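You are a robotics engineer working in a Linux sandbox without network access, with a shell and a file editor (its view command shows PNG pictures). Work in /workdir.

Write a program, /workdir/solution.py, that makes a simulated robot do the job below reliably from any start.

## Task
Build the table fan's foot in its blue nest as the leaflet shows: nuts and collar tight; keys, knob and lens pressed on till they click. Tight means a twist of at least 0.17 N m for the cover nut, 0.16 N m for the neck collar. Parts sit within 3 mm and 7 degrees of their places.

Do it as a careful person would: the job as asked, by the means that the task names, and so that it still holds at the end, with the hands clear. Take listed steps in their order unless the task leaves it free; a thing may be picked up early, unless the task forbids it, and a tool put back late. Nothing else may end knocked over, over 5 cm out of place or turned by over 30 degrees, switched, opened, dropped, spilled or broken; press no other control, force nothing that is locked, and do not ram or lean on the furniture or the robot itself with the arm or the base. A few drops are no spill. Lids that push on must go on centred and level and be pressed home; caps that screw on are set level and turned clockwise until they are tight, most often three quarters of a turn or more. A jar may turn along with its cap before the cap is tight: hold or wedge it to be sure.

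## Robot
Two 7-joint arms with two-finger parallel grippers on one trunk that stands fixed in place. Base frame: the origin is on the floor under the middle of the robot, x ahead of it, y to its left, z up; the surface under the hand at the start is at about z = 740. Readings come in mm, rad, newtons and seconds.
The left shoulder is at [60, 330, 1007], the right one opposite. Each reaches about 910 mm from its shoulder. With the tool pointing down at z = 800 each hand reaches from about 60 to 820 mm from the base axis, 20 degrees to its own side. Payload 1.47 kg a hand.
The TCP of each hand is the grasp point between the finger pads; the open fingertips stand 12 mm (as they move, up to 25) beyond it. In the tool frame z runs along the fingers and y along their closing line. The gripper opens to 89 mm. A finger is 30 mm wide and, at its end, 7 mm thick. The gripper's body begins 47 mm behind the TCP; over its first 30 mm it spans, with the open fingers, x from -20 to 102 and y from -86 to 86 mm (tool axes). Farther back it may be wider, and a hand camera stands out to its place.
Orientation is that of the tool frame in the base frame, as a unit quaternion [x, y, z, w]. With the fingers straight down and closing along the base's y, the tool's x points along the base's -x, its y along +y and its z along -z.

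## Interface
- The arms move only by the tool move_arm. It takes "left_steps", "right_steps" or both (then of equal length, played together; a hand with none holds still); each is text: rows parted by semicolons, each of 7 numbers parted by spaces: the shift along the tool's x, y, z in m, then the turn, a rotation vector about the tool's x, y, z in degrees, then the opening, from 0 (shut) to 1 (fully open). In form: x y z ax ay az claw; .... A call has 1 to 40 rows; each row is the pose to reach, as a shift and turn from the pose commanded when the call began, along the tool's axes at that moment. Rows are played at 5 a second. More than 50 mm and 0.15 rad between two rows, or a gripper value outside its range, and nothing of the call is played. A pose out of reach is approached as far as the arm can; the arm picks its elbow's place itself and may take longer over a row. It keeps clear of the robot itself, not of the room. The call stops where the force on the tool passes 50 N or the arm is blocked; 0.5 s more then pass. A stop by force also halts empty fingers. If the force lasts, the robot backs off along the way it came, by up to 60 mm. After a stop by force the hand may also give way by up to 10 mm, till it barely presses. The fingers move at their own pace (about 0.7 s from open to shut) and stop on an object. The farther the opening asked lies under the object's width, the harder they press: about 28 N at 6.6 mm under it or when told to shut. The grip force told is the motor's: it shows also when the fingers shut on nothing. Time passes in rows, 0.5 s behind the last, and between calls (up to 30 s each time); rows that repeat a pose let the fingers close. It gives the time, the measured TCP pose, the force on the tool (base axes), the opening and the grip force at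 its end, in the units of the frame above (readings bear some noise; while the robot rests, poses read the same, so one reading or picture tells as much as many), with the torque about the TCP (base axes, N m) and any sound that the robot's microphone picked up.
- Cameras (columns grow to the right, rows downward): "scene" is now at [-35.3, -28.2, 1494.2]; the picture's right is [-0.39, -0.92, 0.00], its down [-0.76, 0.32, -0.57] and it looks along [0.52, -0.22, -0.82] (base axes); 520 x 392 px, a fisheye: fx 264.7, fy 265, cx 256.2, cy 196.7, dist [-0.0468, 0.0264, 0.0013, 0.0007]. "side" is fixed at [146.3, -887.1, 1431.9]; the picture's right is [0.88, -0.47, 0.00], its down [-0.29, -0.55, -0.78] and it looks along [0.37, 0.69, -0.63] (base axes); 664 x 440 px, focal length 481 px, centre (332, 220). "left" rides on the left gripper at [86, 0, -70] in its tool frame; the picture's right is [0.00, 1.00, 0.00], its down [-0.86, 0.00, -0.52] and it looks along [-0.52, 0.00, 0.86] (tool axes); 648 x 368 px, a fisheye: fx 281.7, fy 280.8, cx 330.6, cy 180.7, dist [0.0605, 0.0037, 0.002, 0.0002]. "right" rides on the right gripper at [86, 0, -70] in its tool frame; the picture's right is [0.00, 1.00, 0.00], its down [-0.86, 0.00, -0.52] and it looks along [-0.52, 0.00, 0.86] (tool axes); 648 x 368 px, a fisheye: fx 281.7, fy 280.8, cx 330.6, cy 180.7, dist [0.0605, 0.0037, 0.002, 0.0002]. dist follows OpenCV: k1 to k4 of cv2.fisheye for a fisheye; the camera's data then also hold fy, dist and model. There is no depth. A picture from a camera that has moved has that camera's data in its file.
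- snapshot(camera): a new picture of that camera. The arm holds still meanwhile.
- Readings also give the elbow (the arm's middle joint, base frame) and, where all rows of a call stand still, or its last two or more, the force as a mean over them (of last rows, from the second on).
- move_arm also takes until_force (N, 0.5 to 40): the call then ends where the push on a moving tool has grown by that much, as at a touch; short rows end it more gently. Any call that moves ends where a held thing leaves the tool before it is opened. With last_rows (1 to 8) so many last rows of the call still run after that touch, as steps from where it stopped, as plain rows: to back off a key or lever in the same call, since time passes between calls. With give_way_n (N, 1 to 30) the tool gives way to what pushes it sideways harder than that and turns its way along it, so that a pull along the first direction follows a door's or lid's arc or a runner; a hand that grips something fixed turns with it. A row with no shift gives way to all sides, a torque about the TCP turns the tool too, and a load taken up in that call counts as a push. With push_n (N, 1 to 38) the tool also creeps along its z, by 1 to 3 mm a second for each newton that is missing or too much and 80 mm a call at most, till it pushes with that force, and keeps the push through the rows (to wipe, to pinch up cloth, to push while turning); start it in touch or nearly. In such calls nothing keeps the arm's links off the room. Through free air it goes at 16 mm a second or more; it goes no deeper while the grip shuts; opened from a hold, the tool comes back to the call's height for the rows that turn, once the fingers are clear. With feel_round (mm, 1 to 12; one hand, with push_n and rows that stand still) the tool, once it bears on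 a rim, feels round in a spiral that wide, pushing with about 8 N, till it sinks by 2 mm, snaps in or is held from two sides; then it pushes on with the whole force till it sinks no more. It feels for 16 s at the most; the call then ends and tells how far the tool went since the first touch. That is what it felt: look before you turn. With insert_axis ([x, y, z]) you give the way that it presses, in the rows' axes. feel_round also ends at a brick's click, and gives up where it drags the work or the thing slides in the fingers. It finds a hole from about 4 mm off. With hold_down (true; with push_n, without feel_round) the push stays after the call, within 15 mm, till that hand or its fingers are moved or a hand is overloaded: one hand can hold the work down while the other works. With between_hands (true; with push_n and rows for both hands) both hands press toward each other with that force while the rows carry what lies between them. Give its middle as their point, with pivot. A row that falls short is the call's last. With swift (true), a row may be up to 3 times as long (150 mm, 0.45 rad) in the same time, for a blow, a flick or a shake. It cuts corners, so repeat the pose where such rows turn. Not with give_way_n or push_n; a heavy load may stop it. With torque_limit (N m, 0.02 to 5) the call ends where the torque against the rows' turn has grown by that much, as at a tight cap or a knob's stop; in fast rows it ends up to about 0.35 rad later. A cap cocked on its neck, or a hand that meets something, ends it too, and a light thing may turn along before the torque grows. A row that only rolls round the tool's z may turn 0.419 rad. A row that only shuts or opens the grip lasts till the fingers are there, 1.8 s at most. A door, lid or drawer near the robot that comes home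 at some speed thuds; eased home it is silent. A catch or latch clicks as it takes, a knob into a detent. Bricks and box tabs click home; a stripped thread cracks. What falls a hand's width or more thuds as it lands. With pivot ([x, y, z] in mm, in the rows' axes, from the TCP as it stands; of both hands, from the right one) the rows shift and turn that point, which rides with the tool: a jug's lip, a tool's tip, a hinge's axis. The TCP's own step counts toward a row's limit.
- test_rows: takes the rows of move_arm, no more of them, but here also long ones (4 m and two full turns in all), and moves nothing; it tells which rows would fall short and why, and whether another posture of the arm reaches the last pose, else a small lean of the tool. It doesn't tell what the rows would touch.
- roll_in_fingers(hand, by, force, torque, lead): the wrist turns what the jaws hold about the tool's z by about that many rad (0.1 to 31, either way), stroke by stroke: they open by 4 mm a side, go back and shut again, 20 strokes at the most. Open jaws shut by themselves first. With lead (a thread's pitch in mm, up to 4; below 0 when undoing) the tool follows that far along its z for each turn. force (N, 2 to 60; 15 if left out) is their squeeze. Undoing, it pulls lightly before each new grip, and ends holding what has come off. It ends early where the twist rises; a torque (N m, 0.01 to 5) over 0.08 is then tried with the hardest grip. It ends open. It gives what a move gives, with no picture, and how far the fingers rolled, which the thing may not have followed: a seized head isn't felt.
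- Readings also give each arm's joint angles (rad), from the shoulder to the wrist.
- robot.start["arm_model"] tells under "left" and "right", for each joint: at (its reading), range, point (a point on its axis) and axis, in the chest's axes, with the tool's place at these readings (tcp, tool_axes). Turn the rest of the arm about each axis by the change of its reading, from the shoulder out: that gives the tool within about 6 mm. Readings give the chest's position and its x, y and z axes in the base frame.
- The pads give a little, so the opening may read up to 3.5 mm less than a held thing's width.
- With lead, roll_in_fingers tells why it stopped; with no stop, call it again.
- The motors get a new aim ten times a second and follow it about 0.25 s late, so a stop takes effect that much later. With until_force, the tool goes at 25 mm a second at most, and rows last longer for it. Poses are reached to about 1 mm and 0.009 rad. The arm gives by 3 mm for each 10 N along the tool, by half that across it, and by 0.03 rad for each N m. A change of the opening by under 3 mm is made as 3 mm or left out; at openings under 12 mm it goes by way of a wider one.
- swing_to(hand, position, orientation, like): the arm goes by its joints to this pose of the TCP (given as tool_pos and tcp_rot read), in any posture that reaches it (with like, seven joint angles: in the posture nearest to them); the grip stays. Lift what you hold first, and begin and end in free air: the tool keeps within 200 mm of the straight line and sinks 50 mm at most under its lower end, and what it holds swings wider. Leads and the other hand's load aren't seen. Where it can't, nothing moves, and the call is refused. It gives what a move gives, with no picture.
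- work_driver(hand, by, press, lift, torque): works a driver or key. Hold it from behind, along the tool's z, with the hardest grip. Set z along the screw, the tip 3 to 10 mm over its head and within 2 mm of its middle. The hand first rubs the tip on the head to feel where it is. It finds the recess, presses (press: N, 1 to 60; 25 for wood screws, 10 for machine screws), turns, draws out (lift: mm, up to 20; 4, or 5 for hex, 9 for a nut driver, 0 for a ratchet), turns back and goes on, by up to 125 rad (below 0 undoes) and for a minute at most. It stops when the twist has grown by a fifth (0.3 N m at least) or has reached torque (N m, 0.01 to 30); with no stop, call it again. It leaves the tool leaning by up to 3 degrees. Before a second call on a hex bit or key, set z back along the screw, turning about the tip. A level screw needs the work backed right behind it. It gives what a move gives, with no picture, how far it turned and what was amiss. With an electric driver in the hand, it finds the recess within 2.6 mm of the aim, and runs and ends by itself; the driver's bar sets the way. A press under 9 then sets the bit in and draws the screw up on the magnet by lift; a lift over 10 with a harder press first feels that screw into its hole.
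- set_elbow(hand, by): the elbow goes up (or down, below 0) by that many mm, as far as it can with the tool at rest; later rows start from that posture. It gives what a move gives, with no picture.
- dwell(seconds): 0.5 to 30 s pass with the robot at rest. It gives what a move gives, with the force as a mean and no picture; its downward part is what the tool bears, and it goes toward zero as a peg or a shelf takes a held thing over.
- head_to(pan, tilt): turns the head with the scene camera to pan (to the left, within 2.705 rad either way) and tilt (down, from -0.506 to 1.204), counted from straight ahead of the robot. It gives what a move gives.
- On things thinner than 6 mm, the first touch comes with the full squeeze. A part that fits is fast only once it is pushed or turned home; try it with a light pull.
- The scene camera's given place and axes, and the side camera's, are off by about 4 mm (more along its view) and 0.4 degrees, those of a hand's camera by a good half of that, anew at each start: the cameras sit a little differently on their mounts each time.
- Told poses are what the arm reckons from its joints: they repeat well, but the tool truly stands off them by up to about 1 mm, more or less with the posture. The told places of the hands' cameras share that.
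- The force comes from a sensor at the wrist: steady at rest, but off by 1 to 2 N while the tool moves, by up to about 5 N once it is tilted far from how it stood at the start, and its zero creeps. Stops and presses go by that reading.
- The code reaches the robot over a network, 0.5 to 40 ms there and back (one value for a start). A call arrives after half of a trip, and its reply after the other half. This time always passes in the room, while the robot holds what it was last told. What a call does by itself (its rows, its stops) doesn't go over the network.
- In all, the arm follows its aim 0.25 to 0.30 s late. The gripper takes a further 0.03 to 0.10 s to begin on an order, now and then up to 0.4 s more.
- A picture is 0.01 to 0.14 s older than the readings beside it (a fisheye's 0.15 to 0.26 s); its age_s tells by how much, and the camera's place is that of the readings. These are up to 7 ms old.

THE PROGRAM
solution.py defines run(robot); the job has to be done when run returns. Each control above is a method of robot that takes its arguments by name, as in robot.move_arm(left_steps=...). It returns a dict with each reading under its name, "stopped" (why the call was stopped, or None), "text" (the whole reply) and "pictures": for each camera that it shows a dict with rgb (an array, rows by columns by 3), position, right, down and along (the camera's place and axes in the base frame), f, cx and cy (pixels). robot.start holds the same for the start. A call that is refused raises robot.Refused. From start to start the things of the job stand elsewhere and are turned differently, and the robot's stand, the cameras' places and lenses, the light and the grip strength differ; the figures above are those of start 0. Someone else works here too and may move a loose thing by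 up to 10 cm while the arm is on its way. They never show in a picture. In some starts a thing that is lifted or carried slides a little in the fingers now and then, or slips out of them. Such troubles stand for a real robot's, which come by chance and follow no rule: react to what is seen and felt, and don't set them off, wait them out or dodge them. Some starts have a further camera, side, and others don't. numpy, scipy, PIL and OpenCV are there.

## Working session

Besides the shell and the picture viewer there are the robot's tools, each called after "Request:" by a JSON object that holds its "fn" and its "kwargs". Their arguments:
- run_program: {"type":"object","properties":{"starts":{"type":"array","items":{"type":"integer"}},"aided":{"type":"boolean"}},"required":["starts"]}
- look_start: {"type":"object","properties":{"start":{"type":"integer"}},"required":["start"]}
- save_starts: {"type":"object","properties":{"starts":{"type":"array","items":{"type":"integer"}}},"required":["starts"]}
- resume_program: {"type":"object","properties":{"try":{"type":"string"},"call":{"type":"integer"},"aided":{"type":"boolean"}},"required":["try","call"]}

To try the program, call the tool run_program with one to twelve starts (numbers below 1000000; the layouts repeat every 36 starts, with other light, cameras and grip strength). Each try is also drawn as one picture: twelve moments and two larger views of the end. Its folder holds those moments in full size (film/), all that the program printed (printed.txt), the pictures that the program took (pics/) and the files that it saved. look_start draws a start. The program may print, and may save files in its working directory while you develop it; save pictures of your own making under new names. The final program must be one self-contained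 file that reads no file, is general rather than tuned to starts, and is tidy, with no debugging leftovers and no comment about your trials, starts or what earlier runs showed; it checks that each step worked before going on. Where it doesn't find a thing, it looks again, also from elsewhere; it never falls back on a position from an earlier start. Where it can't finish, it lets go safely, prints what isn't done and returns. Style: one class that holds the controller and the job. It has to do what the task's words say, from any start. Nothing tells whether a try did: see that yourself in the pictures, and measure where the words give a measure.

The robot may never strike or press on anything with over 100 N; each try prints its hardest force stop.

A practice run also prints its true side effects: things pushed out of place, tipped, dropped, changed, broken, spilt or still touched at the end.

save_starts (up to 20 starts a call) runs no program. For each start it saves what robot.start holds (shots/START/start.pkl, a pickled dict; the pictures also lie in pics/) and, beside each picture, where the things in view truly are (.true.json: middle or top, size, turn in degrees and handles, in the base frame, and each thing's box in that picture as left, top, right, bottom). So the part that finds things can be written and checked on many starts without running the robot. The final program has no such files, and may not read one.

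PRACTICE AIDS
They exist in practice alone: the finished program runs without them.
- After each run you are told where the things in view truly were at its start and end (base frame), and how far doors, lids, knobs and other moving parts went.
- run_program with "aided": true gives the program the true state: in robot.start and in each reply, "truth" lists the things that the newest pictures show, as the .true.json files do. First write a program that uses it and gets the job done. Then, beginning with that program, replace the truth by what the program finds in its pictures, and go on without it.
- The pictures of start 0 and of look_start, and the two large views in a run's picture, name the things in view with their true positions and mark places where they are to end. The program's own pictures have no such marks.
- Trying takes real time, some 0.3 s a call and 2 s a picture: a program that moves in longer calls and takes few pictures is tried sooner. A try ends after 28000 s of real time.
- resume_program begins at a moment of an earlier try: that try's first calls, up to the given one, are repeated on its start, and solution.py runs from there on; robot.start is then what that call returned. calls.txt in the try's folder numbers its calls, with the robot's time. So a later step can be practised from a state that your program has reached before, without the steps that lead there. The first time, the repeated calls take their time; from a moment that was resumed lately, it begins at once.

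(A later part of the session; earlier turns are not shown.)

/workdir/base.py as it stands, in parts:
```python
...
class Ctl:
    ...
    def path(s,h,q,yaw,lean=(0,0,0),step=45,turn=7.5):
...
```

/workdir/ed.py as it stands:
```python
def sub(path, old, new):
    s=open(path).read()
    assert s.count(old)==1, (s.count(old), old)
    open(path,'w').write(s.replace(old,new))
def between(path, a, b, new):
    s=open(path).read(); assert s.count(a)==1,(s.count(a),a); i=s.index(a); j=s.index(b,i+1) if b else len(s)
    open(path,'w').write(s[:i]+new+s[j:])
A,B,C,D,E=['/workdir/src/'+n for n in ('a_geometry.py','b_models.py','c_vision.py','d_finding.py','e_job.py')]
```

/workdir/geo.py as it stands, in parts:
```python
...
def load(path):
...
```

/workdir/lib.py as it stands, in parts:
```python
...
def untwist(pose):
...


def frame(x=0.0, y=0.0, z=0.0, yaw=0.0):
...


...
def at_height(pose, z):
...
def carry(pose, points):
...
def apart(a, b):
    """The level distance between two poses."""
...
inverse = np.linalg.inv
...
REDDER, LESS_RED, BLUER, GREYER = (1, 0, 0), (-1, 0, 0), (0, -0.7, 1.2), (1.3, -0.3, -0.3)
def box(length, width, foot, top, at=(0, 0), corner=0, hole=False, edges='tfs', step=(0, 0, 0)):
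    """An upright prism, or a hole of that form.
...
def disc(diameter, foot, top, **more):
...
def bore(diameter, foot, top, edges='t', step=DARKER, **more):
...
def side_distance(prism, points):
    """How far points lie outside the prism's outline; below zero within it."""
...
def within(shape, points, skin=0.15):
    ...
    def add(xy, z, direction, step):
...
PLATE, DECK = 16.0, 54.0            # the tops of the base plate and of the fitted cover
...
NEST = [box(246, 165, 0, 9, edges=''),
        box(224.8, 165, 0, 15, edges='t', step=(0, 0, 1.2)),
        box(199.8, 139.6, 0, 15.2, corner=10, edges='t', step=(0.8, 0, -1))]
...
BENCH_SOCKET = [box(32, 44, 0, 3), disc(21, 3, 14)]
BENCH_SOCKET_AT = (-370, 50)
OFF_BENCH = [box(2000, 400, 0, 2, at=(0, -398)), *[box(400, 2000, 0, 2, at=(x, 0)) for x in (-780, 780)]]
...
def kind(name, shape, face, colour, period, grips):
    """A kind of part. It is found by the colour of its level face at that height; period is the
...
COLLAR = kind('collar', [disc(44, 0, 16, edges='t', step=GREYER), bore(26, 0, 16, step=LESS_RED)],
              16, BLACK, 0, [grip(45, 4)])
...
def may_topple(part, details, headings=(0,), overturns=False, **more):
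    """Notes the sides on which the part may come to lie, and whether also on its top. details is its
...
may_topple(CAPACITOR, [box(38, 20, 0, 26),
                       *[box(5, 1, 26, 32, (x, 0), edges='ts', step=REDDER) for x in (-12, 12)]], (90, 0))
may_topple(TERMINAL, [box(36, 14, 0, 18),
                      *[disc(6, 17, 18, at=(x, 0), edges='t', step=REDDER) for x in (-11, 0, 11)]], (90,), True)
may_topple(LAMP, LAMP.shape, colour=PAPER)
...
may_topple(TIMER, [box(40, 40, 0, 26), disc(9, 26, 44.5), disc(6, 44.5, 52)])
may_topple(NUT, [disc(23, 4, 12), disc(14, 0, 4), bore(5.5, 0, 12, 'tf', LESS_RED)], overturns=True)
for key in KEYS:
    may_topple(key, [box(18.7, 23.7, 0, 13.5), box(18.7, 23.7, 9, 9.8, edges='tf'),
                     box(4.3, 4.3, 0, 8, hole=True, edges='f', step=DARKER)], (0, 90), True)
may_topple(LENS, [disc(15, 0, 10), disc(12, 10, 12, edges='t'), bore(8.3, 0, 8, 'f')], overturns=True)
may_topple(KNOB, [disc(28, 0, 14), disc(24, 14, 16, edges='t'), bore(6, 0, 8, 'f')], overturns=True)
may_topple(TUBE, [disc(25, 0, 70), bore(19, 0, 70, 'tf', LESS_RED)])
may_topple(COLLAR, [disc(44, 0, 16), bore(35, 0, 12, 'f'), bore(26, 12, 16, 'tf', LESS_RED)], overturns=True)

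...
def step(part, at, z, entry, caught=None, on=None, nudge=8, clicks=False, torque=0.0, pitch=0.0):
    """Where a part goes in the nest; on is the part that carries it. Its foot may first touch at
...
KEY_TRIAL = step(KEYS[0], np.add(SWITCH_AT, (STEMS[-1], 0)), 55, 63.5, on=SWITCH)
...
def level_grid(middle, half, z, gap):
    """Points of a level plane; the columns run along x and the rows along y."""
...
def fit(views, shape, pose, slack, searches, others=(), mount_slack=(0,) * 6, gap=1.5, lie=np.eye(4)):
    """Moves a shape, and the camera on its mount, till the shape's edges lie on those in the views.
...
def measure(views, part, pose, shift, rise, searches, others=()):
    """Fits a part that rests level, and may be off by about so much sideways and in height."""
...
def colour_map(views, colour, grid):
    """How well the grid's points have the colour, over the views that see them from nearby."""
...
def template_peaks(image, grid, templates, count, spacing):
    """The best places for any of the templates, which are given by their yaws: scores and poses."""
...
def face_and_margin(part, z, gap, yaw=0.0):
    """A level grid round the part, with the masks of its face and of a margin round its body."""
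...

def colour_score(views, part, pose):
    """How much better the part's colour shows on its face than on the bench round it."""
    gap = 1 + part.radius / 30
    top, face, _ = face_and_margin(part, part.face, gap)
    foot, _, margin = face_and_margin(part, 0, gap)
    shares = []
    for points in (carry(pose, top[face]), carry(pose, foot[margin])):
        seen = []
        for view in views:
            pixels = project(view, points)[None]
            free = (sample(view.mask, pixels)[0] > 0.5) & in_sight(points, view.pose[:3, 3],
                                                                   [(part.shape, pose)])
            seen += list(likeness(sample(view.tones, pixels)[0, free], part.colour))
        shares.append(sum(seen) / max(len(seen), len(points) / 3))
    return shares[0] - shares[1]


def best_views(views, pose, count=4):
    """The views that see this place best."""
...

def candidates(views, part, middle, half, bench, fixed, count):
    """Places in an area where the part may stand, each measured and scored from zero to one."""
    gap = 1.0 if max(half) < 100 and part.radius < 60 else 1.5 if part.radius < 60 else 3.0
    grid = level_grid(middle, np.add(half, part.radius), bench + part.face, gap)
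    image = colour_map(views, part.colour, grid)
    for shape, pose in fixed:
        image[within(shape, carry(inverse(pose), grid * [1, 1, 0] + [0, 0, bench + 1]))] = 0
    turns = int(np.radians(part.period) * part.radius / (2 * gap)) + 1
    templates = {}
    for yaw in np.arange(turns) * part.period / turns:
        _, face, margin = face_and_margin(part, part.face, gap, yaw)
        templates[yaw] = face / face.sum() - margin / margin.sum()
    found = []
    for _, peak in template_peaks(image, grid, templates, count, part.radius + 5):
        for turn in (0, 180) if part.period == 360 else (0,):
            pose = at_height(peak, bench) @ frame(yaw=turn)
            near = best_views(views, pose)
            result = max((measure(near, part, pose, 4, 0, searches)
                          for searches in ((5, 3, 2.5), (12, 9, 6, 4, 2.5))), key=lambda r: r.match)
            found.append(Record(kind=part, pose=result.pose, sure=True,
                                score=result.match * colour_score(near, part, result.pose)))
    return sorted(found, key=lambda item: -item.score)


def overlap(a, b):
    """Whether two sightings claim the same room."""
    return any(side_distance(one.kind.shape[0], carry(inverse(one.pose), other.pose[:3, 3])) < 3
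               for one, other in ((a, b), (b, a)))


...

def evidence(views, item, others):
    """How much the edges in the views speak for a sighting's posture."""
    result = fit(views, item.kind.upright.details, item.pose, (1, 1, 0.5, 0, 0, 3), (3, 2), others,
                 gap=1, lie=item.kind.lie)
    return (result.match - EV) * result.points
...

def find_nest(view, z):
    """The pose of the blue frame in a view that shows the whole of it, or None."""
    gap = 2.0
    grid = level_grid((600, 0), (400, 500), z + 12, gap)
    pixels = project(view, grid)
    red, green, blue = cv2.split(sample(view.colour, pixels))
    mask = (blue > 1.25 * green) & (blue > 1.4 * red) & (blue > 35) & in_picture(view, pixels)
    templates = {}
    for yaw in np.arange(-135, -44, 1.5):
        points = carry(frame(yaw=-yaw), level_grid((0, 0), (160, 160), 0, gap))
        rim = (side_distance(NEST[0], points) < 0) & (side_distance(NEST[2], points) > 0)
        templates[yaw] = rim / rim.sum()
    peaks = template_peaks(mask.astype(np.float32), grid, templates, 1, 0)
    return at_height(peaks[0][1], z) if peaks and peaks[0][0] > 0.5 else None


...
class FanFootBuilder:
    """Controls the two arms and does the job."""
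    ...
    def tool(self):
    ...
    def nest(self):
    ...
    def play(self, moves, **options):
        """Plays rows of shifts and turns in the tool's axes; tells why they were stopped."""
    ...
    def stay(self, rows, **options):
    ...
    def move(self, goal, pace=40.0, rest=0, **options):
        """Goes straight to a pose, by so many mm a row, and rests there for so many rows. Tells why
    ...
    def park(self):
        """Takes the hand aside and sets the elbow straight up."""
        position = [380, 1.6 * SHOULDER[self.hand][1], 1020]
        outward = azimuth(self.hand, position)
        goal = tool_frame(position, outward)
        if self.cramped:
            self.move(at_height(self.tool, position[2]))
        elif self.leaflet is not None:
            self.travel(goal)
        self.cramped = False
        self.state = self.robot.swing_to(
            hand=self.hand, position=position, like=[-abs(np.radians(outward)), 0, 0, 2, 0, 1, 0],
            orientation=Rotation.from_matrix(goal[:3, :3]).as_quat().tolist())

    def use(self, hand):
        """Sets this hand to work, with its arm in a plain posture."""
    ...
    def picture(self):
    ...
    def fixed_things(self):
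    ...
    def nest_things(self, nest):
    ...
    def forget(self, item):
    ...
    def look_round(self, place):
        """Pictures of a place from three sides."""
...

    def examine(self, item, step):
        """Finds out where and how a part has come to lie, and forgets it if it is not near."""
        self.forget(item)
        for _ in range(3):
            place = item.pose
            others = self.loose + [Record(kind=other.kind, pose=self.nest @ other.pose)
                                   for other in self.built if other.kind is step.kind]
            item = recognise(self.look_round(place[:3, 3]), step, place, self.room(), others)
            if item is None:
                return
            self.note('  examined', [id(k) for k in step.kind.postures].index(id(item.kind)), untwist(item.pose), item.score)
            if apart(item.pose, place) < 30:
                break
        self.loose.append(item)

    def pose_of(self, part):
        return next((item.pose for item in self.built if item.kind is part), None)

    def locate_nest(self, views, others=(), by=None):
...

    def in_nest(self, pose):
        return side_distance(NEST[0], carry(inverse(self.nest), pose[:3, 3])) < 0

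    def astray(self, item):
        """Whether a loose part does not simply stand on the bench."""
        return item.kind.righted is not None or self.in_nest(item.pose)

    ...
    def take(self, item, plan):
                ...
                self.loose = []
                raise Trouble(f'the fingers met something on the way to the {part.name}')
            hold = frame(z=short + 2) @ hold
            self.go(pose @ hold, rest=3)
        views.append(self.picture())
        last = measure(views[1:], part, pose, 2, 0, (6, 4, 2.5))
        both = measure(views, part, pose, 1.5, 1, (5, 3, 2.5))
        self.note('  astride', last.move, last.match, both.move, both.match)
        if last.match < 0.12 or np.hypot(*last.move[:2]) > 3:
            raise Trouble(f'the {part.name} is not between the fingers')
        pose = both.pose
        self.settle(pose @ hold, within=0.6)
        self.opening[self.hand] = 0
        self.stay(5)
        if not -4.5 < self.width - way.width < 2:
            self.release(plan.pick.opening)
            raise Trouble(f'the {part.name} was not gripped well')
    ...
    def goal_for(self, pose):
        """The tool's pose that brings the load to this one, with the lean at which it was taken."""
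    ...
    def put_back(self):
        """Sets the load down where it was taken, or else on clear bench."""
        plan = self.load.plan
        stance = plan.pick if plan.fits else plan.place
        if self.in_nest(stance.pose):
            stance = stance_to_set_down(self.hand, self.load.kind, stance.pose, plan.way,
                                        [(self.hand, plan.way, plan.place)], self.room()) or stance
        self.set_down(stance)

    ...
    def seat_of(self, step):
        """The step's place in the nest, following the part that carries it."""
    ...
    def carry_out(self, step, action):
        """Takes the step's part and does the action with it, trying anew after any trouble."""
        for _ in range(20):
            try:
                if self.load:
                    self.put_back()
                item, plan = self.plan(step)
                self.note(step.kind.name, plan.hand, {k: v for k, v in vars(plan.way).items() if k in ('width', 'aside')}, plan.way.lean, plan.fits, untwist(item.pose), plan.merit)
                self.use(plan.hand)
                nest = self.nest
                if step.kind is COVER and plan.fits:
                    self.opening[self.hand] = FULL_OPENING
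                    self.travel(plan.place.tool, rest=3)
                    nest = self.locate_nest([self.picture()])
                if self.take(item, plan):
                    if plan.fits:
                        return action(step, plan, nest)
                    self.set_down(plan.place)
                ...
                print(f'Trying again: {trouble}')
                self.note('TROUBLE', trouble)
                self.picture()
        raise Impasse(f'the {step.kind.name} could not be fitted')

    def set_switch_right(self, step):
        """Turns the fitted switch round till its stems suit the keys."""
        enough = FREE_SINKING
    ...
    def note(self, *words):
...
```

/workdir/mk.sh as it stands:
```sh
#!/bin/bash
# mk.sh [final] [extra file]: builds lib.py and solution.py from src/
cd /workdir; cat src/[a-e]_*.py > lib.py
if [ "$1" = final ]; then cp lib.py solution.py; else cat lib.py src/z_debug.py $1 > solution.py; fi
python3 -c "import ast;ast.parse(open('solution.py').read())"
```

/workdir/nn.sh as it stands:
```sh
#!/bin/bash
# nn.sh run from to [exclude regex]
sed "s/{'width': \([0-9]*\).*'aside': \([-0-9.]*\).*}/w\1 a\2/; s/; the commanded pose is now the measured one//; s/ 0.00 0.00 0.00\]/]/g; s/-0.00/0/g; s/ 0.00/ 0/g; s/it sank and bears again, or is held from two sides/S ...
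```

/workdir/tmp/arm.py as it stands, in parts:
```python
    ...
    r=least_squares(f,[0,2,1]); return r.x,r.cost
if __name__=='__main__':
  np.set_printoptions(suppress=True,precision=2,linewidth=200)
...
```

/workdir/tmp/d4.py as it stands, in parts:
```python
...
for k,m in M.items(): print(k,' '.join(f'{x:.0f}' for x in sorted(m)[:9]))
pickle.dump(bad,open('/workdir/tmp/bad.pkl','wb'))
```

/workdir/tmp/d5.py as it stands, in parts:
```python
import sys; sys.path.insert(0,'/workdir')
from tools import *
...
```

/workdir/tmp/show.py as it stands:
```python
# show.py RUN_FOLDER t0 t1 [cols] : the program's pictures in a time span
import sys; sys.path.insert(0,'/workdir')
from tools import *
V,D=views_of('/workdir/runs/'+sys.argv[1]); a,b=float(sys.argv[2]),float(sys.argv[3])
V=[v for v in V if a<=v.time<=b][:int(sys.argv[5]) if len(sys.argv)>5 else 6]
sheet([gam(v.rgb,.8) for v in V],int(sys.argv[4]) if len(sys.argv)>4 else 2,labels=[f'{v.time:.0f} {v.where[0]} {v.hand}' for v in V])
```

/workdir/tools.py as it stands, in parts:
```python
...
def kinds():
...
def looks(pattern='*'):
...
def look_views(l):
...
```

```bash
cd /workdir && cat > tmp/e1.py <<'EOF'
import sys; sys.path.insert(0,'/workdir')
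from ed import *
sub(B,"[disc(15, 0, 10), disc(12, 10, 12, edges='t'), bore(8.3, 0, 8, 'f')]","[disc(15, 0, 10.5), disc(10.6, 10.5, 12, edges='t'), bore(8, 0, 8, 'f')]")
sub(B,"[disc(28, 0, 14), disc(24, 14, 16, edges='t'), bore(6, 0, 8, 'f')]","[disc(28, 0, 14.5), disc(24, 14.5, 16.7, edges='t'), bore(6.6, 0, 8, 'f')]")
sub(B,"""[box(18.7, 23.7, 0, 13.5), box(18.7, 23.7, 9, 9.8, edges='tf'),
                     box(4.3, 4.3, 0,""","""[box(18.5, 23.5, 0, 13.8), box(18.5, 23.5, 8.7, 10.1, edges='tf'),
                     box(4.9, 4.9, 0,""")
sub(B,"[disc(23, 4, 12), disc(14, 0, 4), bore(5.5, 0, 12, 'tf', LESS_RED)]","[disc(23, 3.2, 12), disc(14.4, 0, 3.2), bore(6.4, 0, 12, 'tf', LESS_RED)]")
sub(B,"may_topple(COLLAR, [disc(44, 0, 16), bore(35, 0, 12, 'f'), bore(26, 12, 16, 'tf', LESS_RED)], overturns=True)","may_topple(COLLAR, [disc(44.4, 0, 16), bore(35.4, 0, 13.5, 'f'), bore(26.6, 13.5, 16, 'tf', LESS_RED)],\n           overturns=True)")
sub(B,"disc(6, 17, 18,","disc(6.4, 17, 18,")
sub(B,"box(5, 1, 26, 32, (x, 0)","box(5, 1.6, 26, 32.6, (x, 0)")
between(D,"def candidates(","def overlap(",'''def sighting(views, part, pose, rise):
    """The part as measured near a pose whose height is known to within rise, scored from zero to one."""
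    views = best_views(views, pose)
    result = max((measure(views, part, pose, 4, rise, searches) for searches in ((5, 3, 2.5), (12, 9, 6, 4, 2.5))),
                 key=lambda result: result.match)
    return Record(kind=part, pose=result.pose, sure=True,
                  score=result.match * colour_score(views, part, result.pose))


def candidates(views, part, middle, half, level, fixed, count, rise=0):
    """Sightings at the places in an area where the part may stand on that level, the best first."""
    gap = 1.0 if max(half) < 100 and part.radius < 60 else 1.5 if part.radius < 60 else 3.0
    grid = level_grid(middle, np.add(half, part.radius), level + part.face, gap)
    image = colour_map(views, part.colour, grid)
    for shape, pose in fixed:
        image[within(shape, carry(inverse(pose), grid * [1, 1, 0] + [0, 0, level + 1]))] = 0
    turns = int(np.radians(part.period) * part.radius / (2 * gap)) + 1
    templates = {}
    for yaw in np.arange(turns) * part.period / turns:
        _, face, margin = face_and_margin(part, part.face, gap, yaw)
        templates[yaw] = face / face.sum() - margin / margin.sum()
    found = [sighting(views, part, at_height(peak, level) @ frame(yaw=turn), rise)
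             for _, peak in template_peaks(image, grid, templates, count, part.radius + 5)
             for turn in ((0, 180) if part.period == 360 else (0,))]
    return sorted(found, key=lambda item: -item.score)


''')
between(D,"def evidence(","def find_nest",'''def in_nest(pose, nest, margin=0):
    return side_distance(NEST[0], carry(inverse(nest), pose[:3, 3])) < margin


def find_on_seat(views, part, seat, entry, others):
    """The sighting of a part that sits in its place or is caught up to so far above it, or None."""
    result = max((fit(views, part.details, frame(z=z) @ seat, (1, 1, 3, 0, 0, 3), (6, 4, 2.5), others, gap=1)
                  for z in np.arange(0, entry + 4, 4)), key=lambda result: result.proof)
    if result.match > 0.42 and colour_shares(views, part, result.pose)[0] > 0.5:
        return Record(kind=part, pose=result.pose, sure=True, score=result.match)
    return None


def recognise(views, last, nest, fixed, others):
    """The sighting of a part near its last one, in whichever posture, or None."""
    part = last.kind.upright
    seen = []
    for level in (0, PLATE, 27, 38, DECK) if in_nest(last.pose, nest, 60) else (0,):
        for posture in part.postures:
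            seen += [item for item in candidates(views, posture, last.pose[:2, 3], (130, 130), nest[2, 3] + level,
                                                 () if level else fixed, 3, 4 * bool(level))
                     if in_nest(item.pose, nest) == bool(level) and item.score > 0.05]
    seen = [item for item in seen if not any(
        overlap(item, other) and item.pose[2, 3] < other.pose[2, 3] + other.kind.face - 4 for other in others)]
    best = max(seen, key=lambda item: item.score - apart(item.pose, last.pose) / 1000, default=None)
    if best is None or best.score < 0.1 + apart(best.pose, last.pose) / 1000:
        return None

    def proof(item):
        result = fit(views, part.details, item.pose, (1, 1, 0.5, 0, 0, 3), (3, 2), gap=1, lie=item.kind.lie)
        return result.proof - np.linalg.norm((item.pose @ item.kind.lie - last.pose @ last.kind.lie)[:3, 3])

    return max((item for item in seen if overlap(item, best)), key=proof)


''')
sub(D,'''def colour_score(views, part, pose):
    """How much better the part's colour shows on its face than on the bench round it."""''','''def colour_shares(views, part, pose):
    """How well the part's colour shows on its face, and on the ground round it."""''')
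sub(D,"    return shares[0] - shares[1]","    return shares")
sub(D,"""    return Record(kind=part, pose=result.pose, sure=True,
                  score=result.match * colour_score(views, part, result.pose))""","""    face, ground = colour_shares(views, part, result.pose)
    return Record(kind=part, pose=result.pose, sure=True, score=result.match * (face - ground))""")
between(E,"    def examine(","    def pose_of(",'''    def examine(self, item, step):
        """Finds out where and how a part has come to lie, and forgets it if it is not near."""
        self.forget(item)
        for _ in range(3):
            last, views = item, self.look_round(item.pose[:3, 3])
            seat = self.nest @ self.seat_of(step)
            others = self.loose + [Record(kind=other.kind, pose=self.nest @ other.pose) for other in self.built]
            item = (apart(last.pose, seat) < 40 and find_on_seat(views, step.kind, seat, step.entry - step.seat[2, 3],
                                                                 self.nest_things(self.nest))
                    or recognise(views, last, self.nest, self.fixed_things(), others))
            if item is None:
                return
            self.note('  examined', [id(k) for k in step.kind.postures].index(id(item.kind)), untwist(item.pose), item.score)
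            if apart(item.pose, last.pose) < 30:
                break
        self.loose.append(item)

''')
between(E,"    def in_nest(","    def astray(","")
s=open(E).read().replace("self.in_nest(item.pose)","in_nest(item.pose, self.nest)").replace("self.in_nest(stance.pose)","in_nest(stance.pose, self.nest)"); open(E,'w').write(s)
sub(E,"""            self.move(at_height(self.tool, position[2]))
""","""            self.move(at_height(self.tool, position[2]))
            self.move(goal)
""")
sub(E,"        if last.match < 0.12 or np.hypot(*last.move[:2]) > 3:","        if not self.astray(item) and (last.match < 0.12 or np.hypot(*last.move[:2]) > 3):")
sub(E,'''        """Sets the load down where it was taken, or else on clear bench."""
''','''        """Sets the load down where it was taken, or else on clear bench."""
        self.use(self.hand)
''')
sub(E,'''        for _ in range(20):
            try:
''','''        troubles = 0
        for _ in range(24):
            try:
''')
sub(E,"""                self.note('TROUBLE', trouble)
                self.picture()
""","""                self.note('TROUBLE', trouble)
                self.picture()
                troubles += 1
                if troubles % 3 == 0 and not self.load:
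                    self.loose = []
""")
EOF
python3 tmp/e1.py; ./mk.sh; cat > tmp/d3.py <<'EOF'
# runs the recogniser over the labelled looks; mode 'exp': told the expected posture, 'up': told upright, 25 mm off
import sys,time,collections; sys.path.insert(0,'/workdir')
from tools import *
from lib import *
from multiprocessing import Pool
K=kinds()
def one(l):
    cv2.setNumThreads(1)
    V=look_views(l); part=K[l['part']]; nest=l['nest']; t=time.time()
    others=[Record(kind=K[n],pose=p) for n,p in l['loose'] if apart(p,l['expect'])>28]
    fixed=[(NEST,nest),(OFF_BENCH,nest),(BENCH_SOCKET,nest@frame(*BENCH_SOCKET_AT,yaw=90))]
    last=Record(kind=part.postures[l['label']],pose=l['expect']) if sys.argv[1]=='exp' else Record(kind=part,pose=l['expect']@frame(y=25))
    it=recognise(V,last,nest,fixed,others); out=[]
    if it: out=[dict(post=[k is it.kind for k in part.postures].index(True),pose=it.pose,score=it.score,e=0,match=0,points=0,rel=untwist(inverse(l['expect'])@it.pose))]
    ok=bool(it) and out[0]['post']==l['label'] and (it.kind.period!=360 or abs(out[0]['rel'][5])<90)
    return dict(key=(l['start'],l['time']),part=l['part'],label=l['label'],c=out,t=time.time()-t,ok=ok)
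if __name__=='__main__':
    L=[l for l in looks() if len(sys.argv)<3 or any(n in l['part'] for n in sys.argv[2].split(','))]
    with Pool(2) as p: R=p.map(one,L)
    bad=sorted([r for r in R if not r['ok']],key=lambda r:r['part']); print(len(bad),'of',len(R),max(r['t'] for r in R)); pickle.dump(bad,open('/workdir/tmp/bad.pkl','wb'))
    S=collections.defaultdict(list)
    for r in R:
        if r['ok']: S[r['part'].split()[-1],r['label']].append(r['c'][0]['score'])
    print(' '.join(f'{k[0]}{k[1]}:{min(v):.2f}' for k,v in sorted(S.items())))
EOF
export OMP_NUM_THREADS=1 OPENBLAS_NUM_THREADS=1; python3 tmp/d3.py up; python3 tmp/d5.py 0
```

```text
14 of 274 3.658301830291748
block0:0.50 block1:0.52 block2:0.60 capacitor0:0.29 capacitor1:0.62 capacitor2:0.51 collar0:0.57 collar1:0.34 collar2:0.35 key0:0.49 key1:0.60 key2:0.57 key3:0.51 knob0:0.38 knob1:0.43 knob2:0.70 lamp0:0.54 lamp1:0.47 lens0:0.43 lens1:0.41 lens2:0.49 nut0:0.71 nut1:0.42 nut2:0.59 switch0:0.68 switch1:0.60 timer0:0.73 timer1:0.67 tube0:0.52 tube1:0.39
```

View /workdir/tmp/a.png

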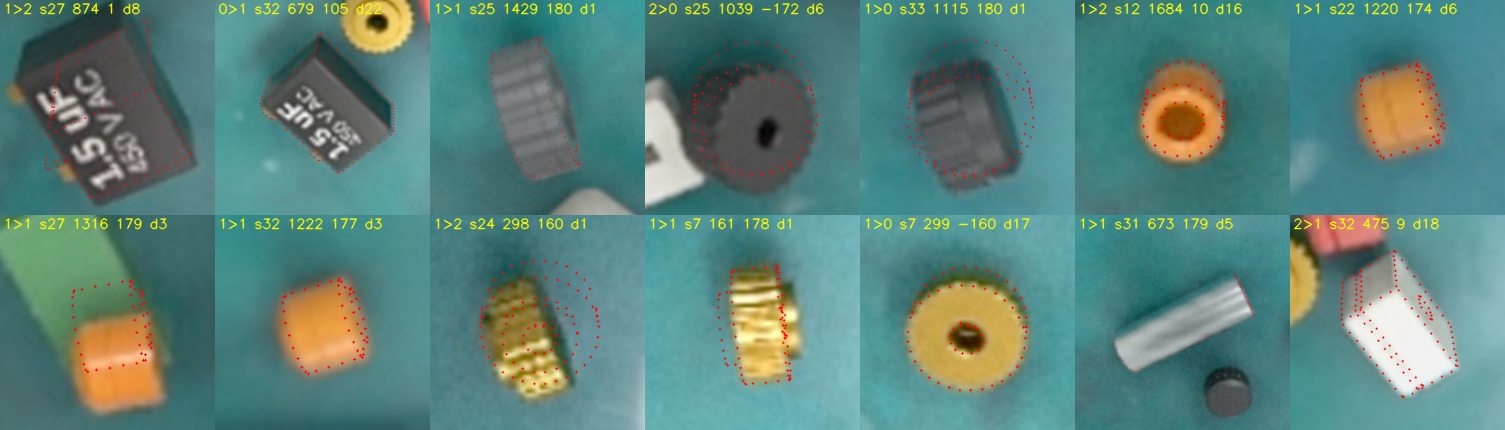

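```bash
cd /workdir && cat > tmp/x10.py <<'EOF'
# drop practice: lets go of some parts on purpose while they are carried
_bring = FanFootBuilder.bring_over
_dropped = set(); SHARE = 0.3
def _bring_over(self, step, stance, nest):
    index = len(self.built) + 100 * (step is KEY_TRIAL)
    rng = np.random.default_rng([int(self.nests['left'][0, 3] * 100), index])
    if index not in _dropped and rng.random() < SHARE:
        _dropped.add(index)
        goal = at_height(self.goal_for(stance.pose), self.tool[2, 3])
        share = float(np.clip(rng.uniform(-0.6, 1.15), 0, 1))
        via = self.tool; via[:3, 3] += share * (goal[:3, 3] - via[:3, 3])
        if share == 0: via[2, 3] -= rng.uniform(0, 40)
        self.move(via)
        self.note('DROP', step.kind.name, share, carry(inverse(self.nest), (self.tool @ self.load.pose)[:3, 3]))
        self.opening[self.hand] = min(self.width + 6, 89); self.play([[0, 0, 0, 0, 0, 0], [*rng.normal(0, 6, 2), 0, 0, 0, 0]])
        self.opening[self.hand] = 0; self.stay(5)
    return _bring(self, step, stance, nest)
FanFootBuilder.bring_over = _bring_over
EOF
(cat tmp/x10.py; echo "CAP = 400; SHARE = 1") > tmp/x8.py; ./mk.sh tmp/x8.py; cp -r src tmp/src_ctx6
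```

```text
(no output)
```

Request:
{"fn": "run_program", "kwargs": {"starts": [27]}}

```text
start 27: the program crashed; ended at 401 s after 247 calls; force stops 0; side effects: none; picture: runs/025_start27/film.png
truly, at the start (base frame, mm): iron weight middle [555.0, 228.0, 750.0], turned 148.0 degrees; iron weight middle [726.0, 344.0, 750.0], turned 88.0 degrees; run capacitor middle [347.0, 68.0, 756.0], turned 126.0 degrees; terminal block middle [630.0, -37.0, 749.0], turned 144.0 degrees; speed switch middle [444.0, 253.0, 764.0], turned 66.0 degrees; clockwork timer middle [465.0, 449.0, 766.0], turned -44.0 degrees; pilot lamp middle [373.0, 284.0, 763.0], turned 114.0 degrees; top cover middle [595.0, -255.0, 770.0], turned -80.0 degrees; trim ring middle [498.0, -458.0, 744.0], turned 23.0 degrees; neck tube middle [338.0, -190.0, 775.0], turned -143.0 degrees; cover nut middle [361.0, 220.0, 746.0], turned -29.0 degrees; cover nut middle [597.0, 363.0, 746.0], turned -113.0 degrees; piano key middle [646.0, -99.0, 747.0], turned -132.0 degrees; piano key middle [654.0, 168.0, 747.0], turned 18.0 degrees; piano key middle [387.0, -257.0, 747.0], turned -68.0 degrees; piano key middle [355.0, -78.0, 747.0], turned 32.0 degrees
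truly, at the end (base frame, mm): iron weight middle [521.0, 68.0, 766.0], turned 140.0 degrees; iron weight middle [522.0, -67.0, 766.0], turned 54.0 degrees; run capacitor middle [470.0, 17.0, 778.0], turned 133.0 degrees; terminal block middle [630.0, -37.0, 749.0], turned 144.0 degrees; speed switch middle [444.0, 253.0, 764.0], turned 66.0 degrees; clockwork timer middle [465.0, 449.0, 766.0], turned -44.0 degrees; pilot lamp middle [373.0, 284.0, 763.0], turned 114.0 degrees; top cover middle [595.0, -255.0, 770.0], turned -80.0 degrees; trim ring middle [498.0, -458.0, 744.0], turned 23.0 degrees; neck tube middle [338.0, -190.0, 775.0], turned -143.0 degrees; cover nut middle [361.0, 220.0, 746.0], turned -29.0 degrees; cover nut middle [597.0, 363.0, 746.0], turned -113.0 degrees; piano key middle [646.0, -99.0, 747.0], turned -132.0 degrees; piano key middle [654.0, 168.0, 747.0], turned 18.0 degrees; piano key middle [387.0, -257.0, 747.0], turned -68.0 degrees; piano key middle [355.0, -78.0, 747.0], turned 32.0 degrees
Trying again: the weight slipped out
Trying again: the weight slipped out
Trying again: the capacitor slipped out
Trying again: no capacitor was found within reach
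Trying again: no capacitor was found within reach
built 2 real 336 cpu 50
too long
```

```bash
cd /workdir && ./nn.sh 025_start27 0 999 '>>\|astride\|gripped\|nest \[' 130
```

```text
  33.5 #19 calibrated [484.8 0.30 740.2 0 0 -90.0] 0.71 [-1.07 -0.16 -2.62 -0.23 -0.03 0.02]
  76.6 #46 calibrated [484.2 -0.31 739.5 0 0 -89.9] 0.72 [1.52 -0.55 1.64 -0.15 0.13 -0.25]
  88.8 #58 weight left w46 a0 0 True [725.5 342.9 739.5] 11.00
 108.1 #61   seen [-0.07 0.47 0] 0.87
 122.3 #71 DROP weight 0.19 [-291.4 201.9 89.7]
 125.4 #73   lost at [689.4 293.3 829.6 0 -0.11 0.34]
 125.4 #73 TROUBLE the weight slipped out
 142.7 #86   examined 0 [687.1 293.0 739.5] 0.87
 142.7 #86 weight left w46 a0 0 True [554.8 227.6 739.5] 11.00
 152.9 #91   seen [0.07 0.47 0] 0.87
 168.3 #103   slide -0.25 46.10
 183.0 #109   lowered [0.01 -0.50 -0.45 0 0 -0.35] [0.17 0.15 -0.20]
 189.6 #116   inspected [-0.26 -0.36 -0.22] 0.45
 189.6 #116 weight left w46 a0 0 True [687.1 293.0 739.5] 10.97
 193.1 #118   seen [0.48 -0.55 0] 0.87
 205.3 #127 DROP weight 0.06 [-272.8 193.6 90.7]
 208.4 #129   lost at [665.3 272.8 831.2 0.12 0 -20.04]
 208.4 #129 TROUBLE the weight slipped out
 224.6 #142   examined 0 [677.5 273.2 739.5] 0.80
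 224.6 #142 weight left w46 a0 0 True [677.5 273.2 739.5] 11.00
 231.0 #145   seen [-1.11 -0.59 0] 0.90
 249.8 #159   slide -0.25 45.50
 256.5 #164   lowered [-0.26 -0.16 -44.1 -0.03 0.25 0.32] [-0.09 0.21 -0.30]
 259.6 #166   pushed [-1.57 0.15 -22.16 0.04 0.11 0.47] [0.13 0.30 -0.20]
 265.0 #167   lowered [-2.09 -0.32 2.24 0.04 0.11 0.32] [-0.28 0.12 -0.60]
 271.3 #174   inspected [-0.43 0.69 -0.16] 0.31
 271.3 #174 capacitor left w20 a0 0 True [346.2 68.2 739.5 0 0 125.4] 10.69
 273.9 #176   seen [0.29 0.12 0 0 0 0.96] 0.69
 287.8 #186 DROP capacitor 0.66 [-23.89 -22.13 89.8]
 290.7 #188   lost at [467.4 26.75 829.9 0.12 0.12 -53.7]
 290.7 #188 TROUBLE the capacitor slipped out
 302.2 #195   examined 1 [528.5 -111.0 792.8 0 0 -80.3] 0.31
 321.5 #203 TROUBLE no capacitor was found within reach
 392.5 #240 TROUBLE no capacitor was found within reach
```

```bash
cd /workdir && python3 tmp/show.py 025_start27 292 303 3 3
```

```text
(no output)
```

View /workdir/tmp/a.png

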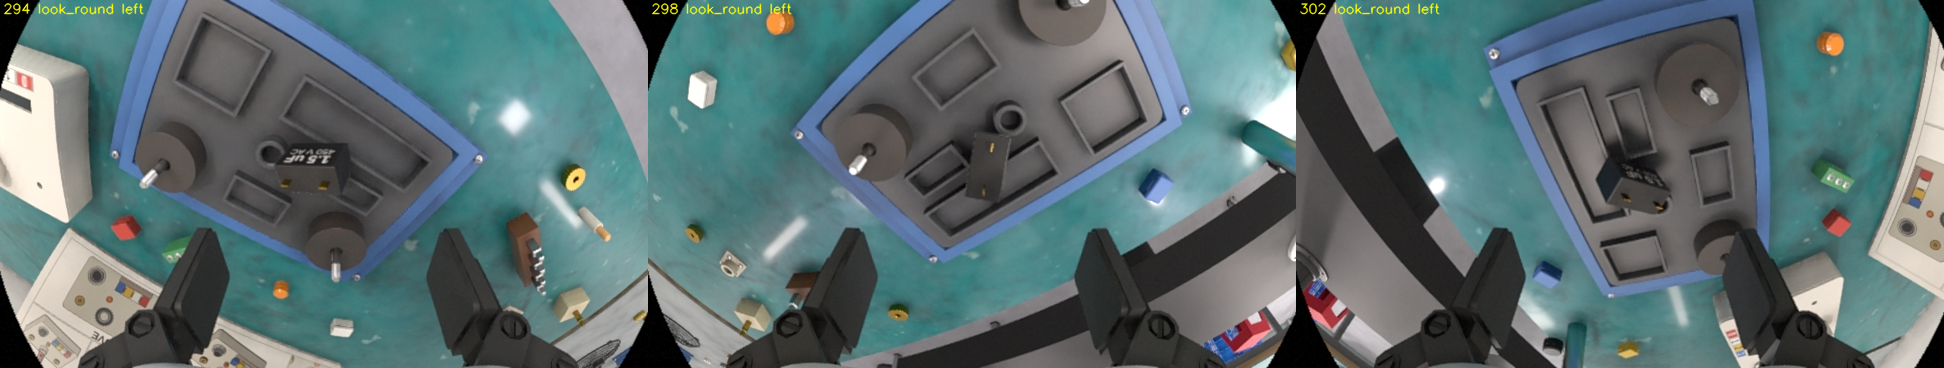

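```bash
cd /workdir && ./mk.sh
```

```text
(no output)
```

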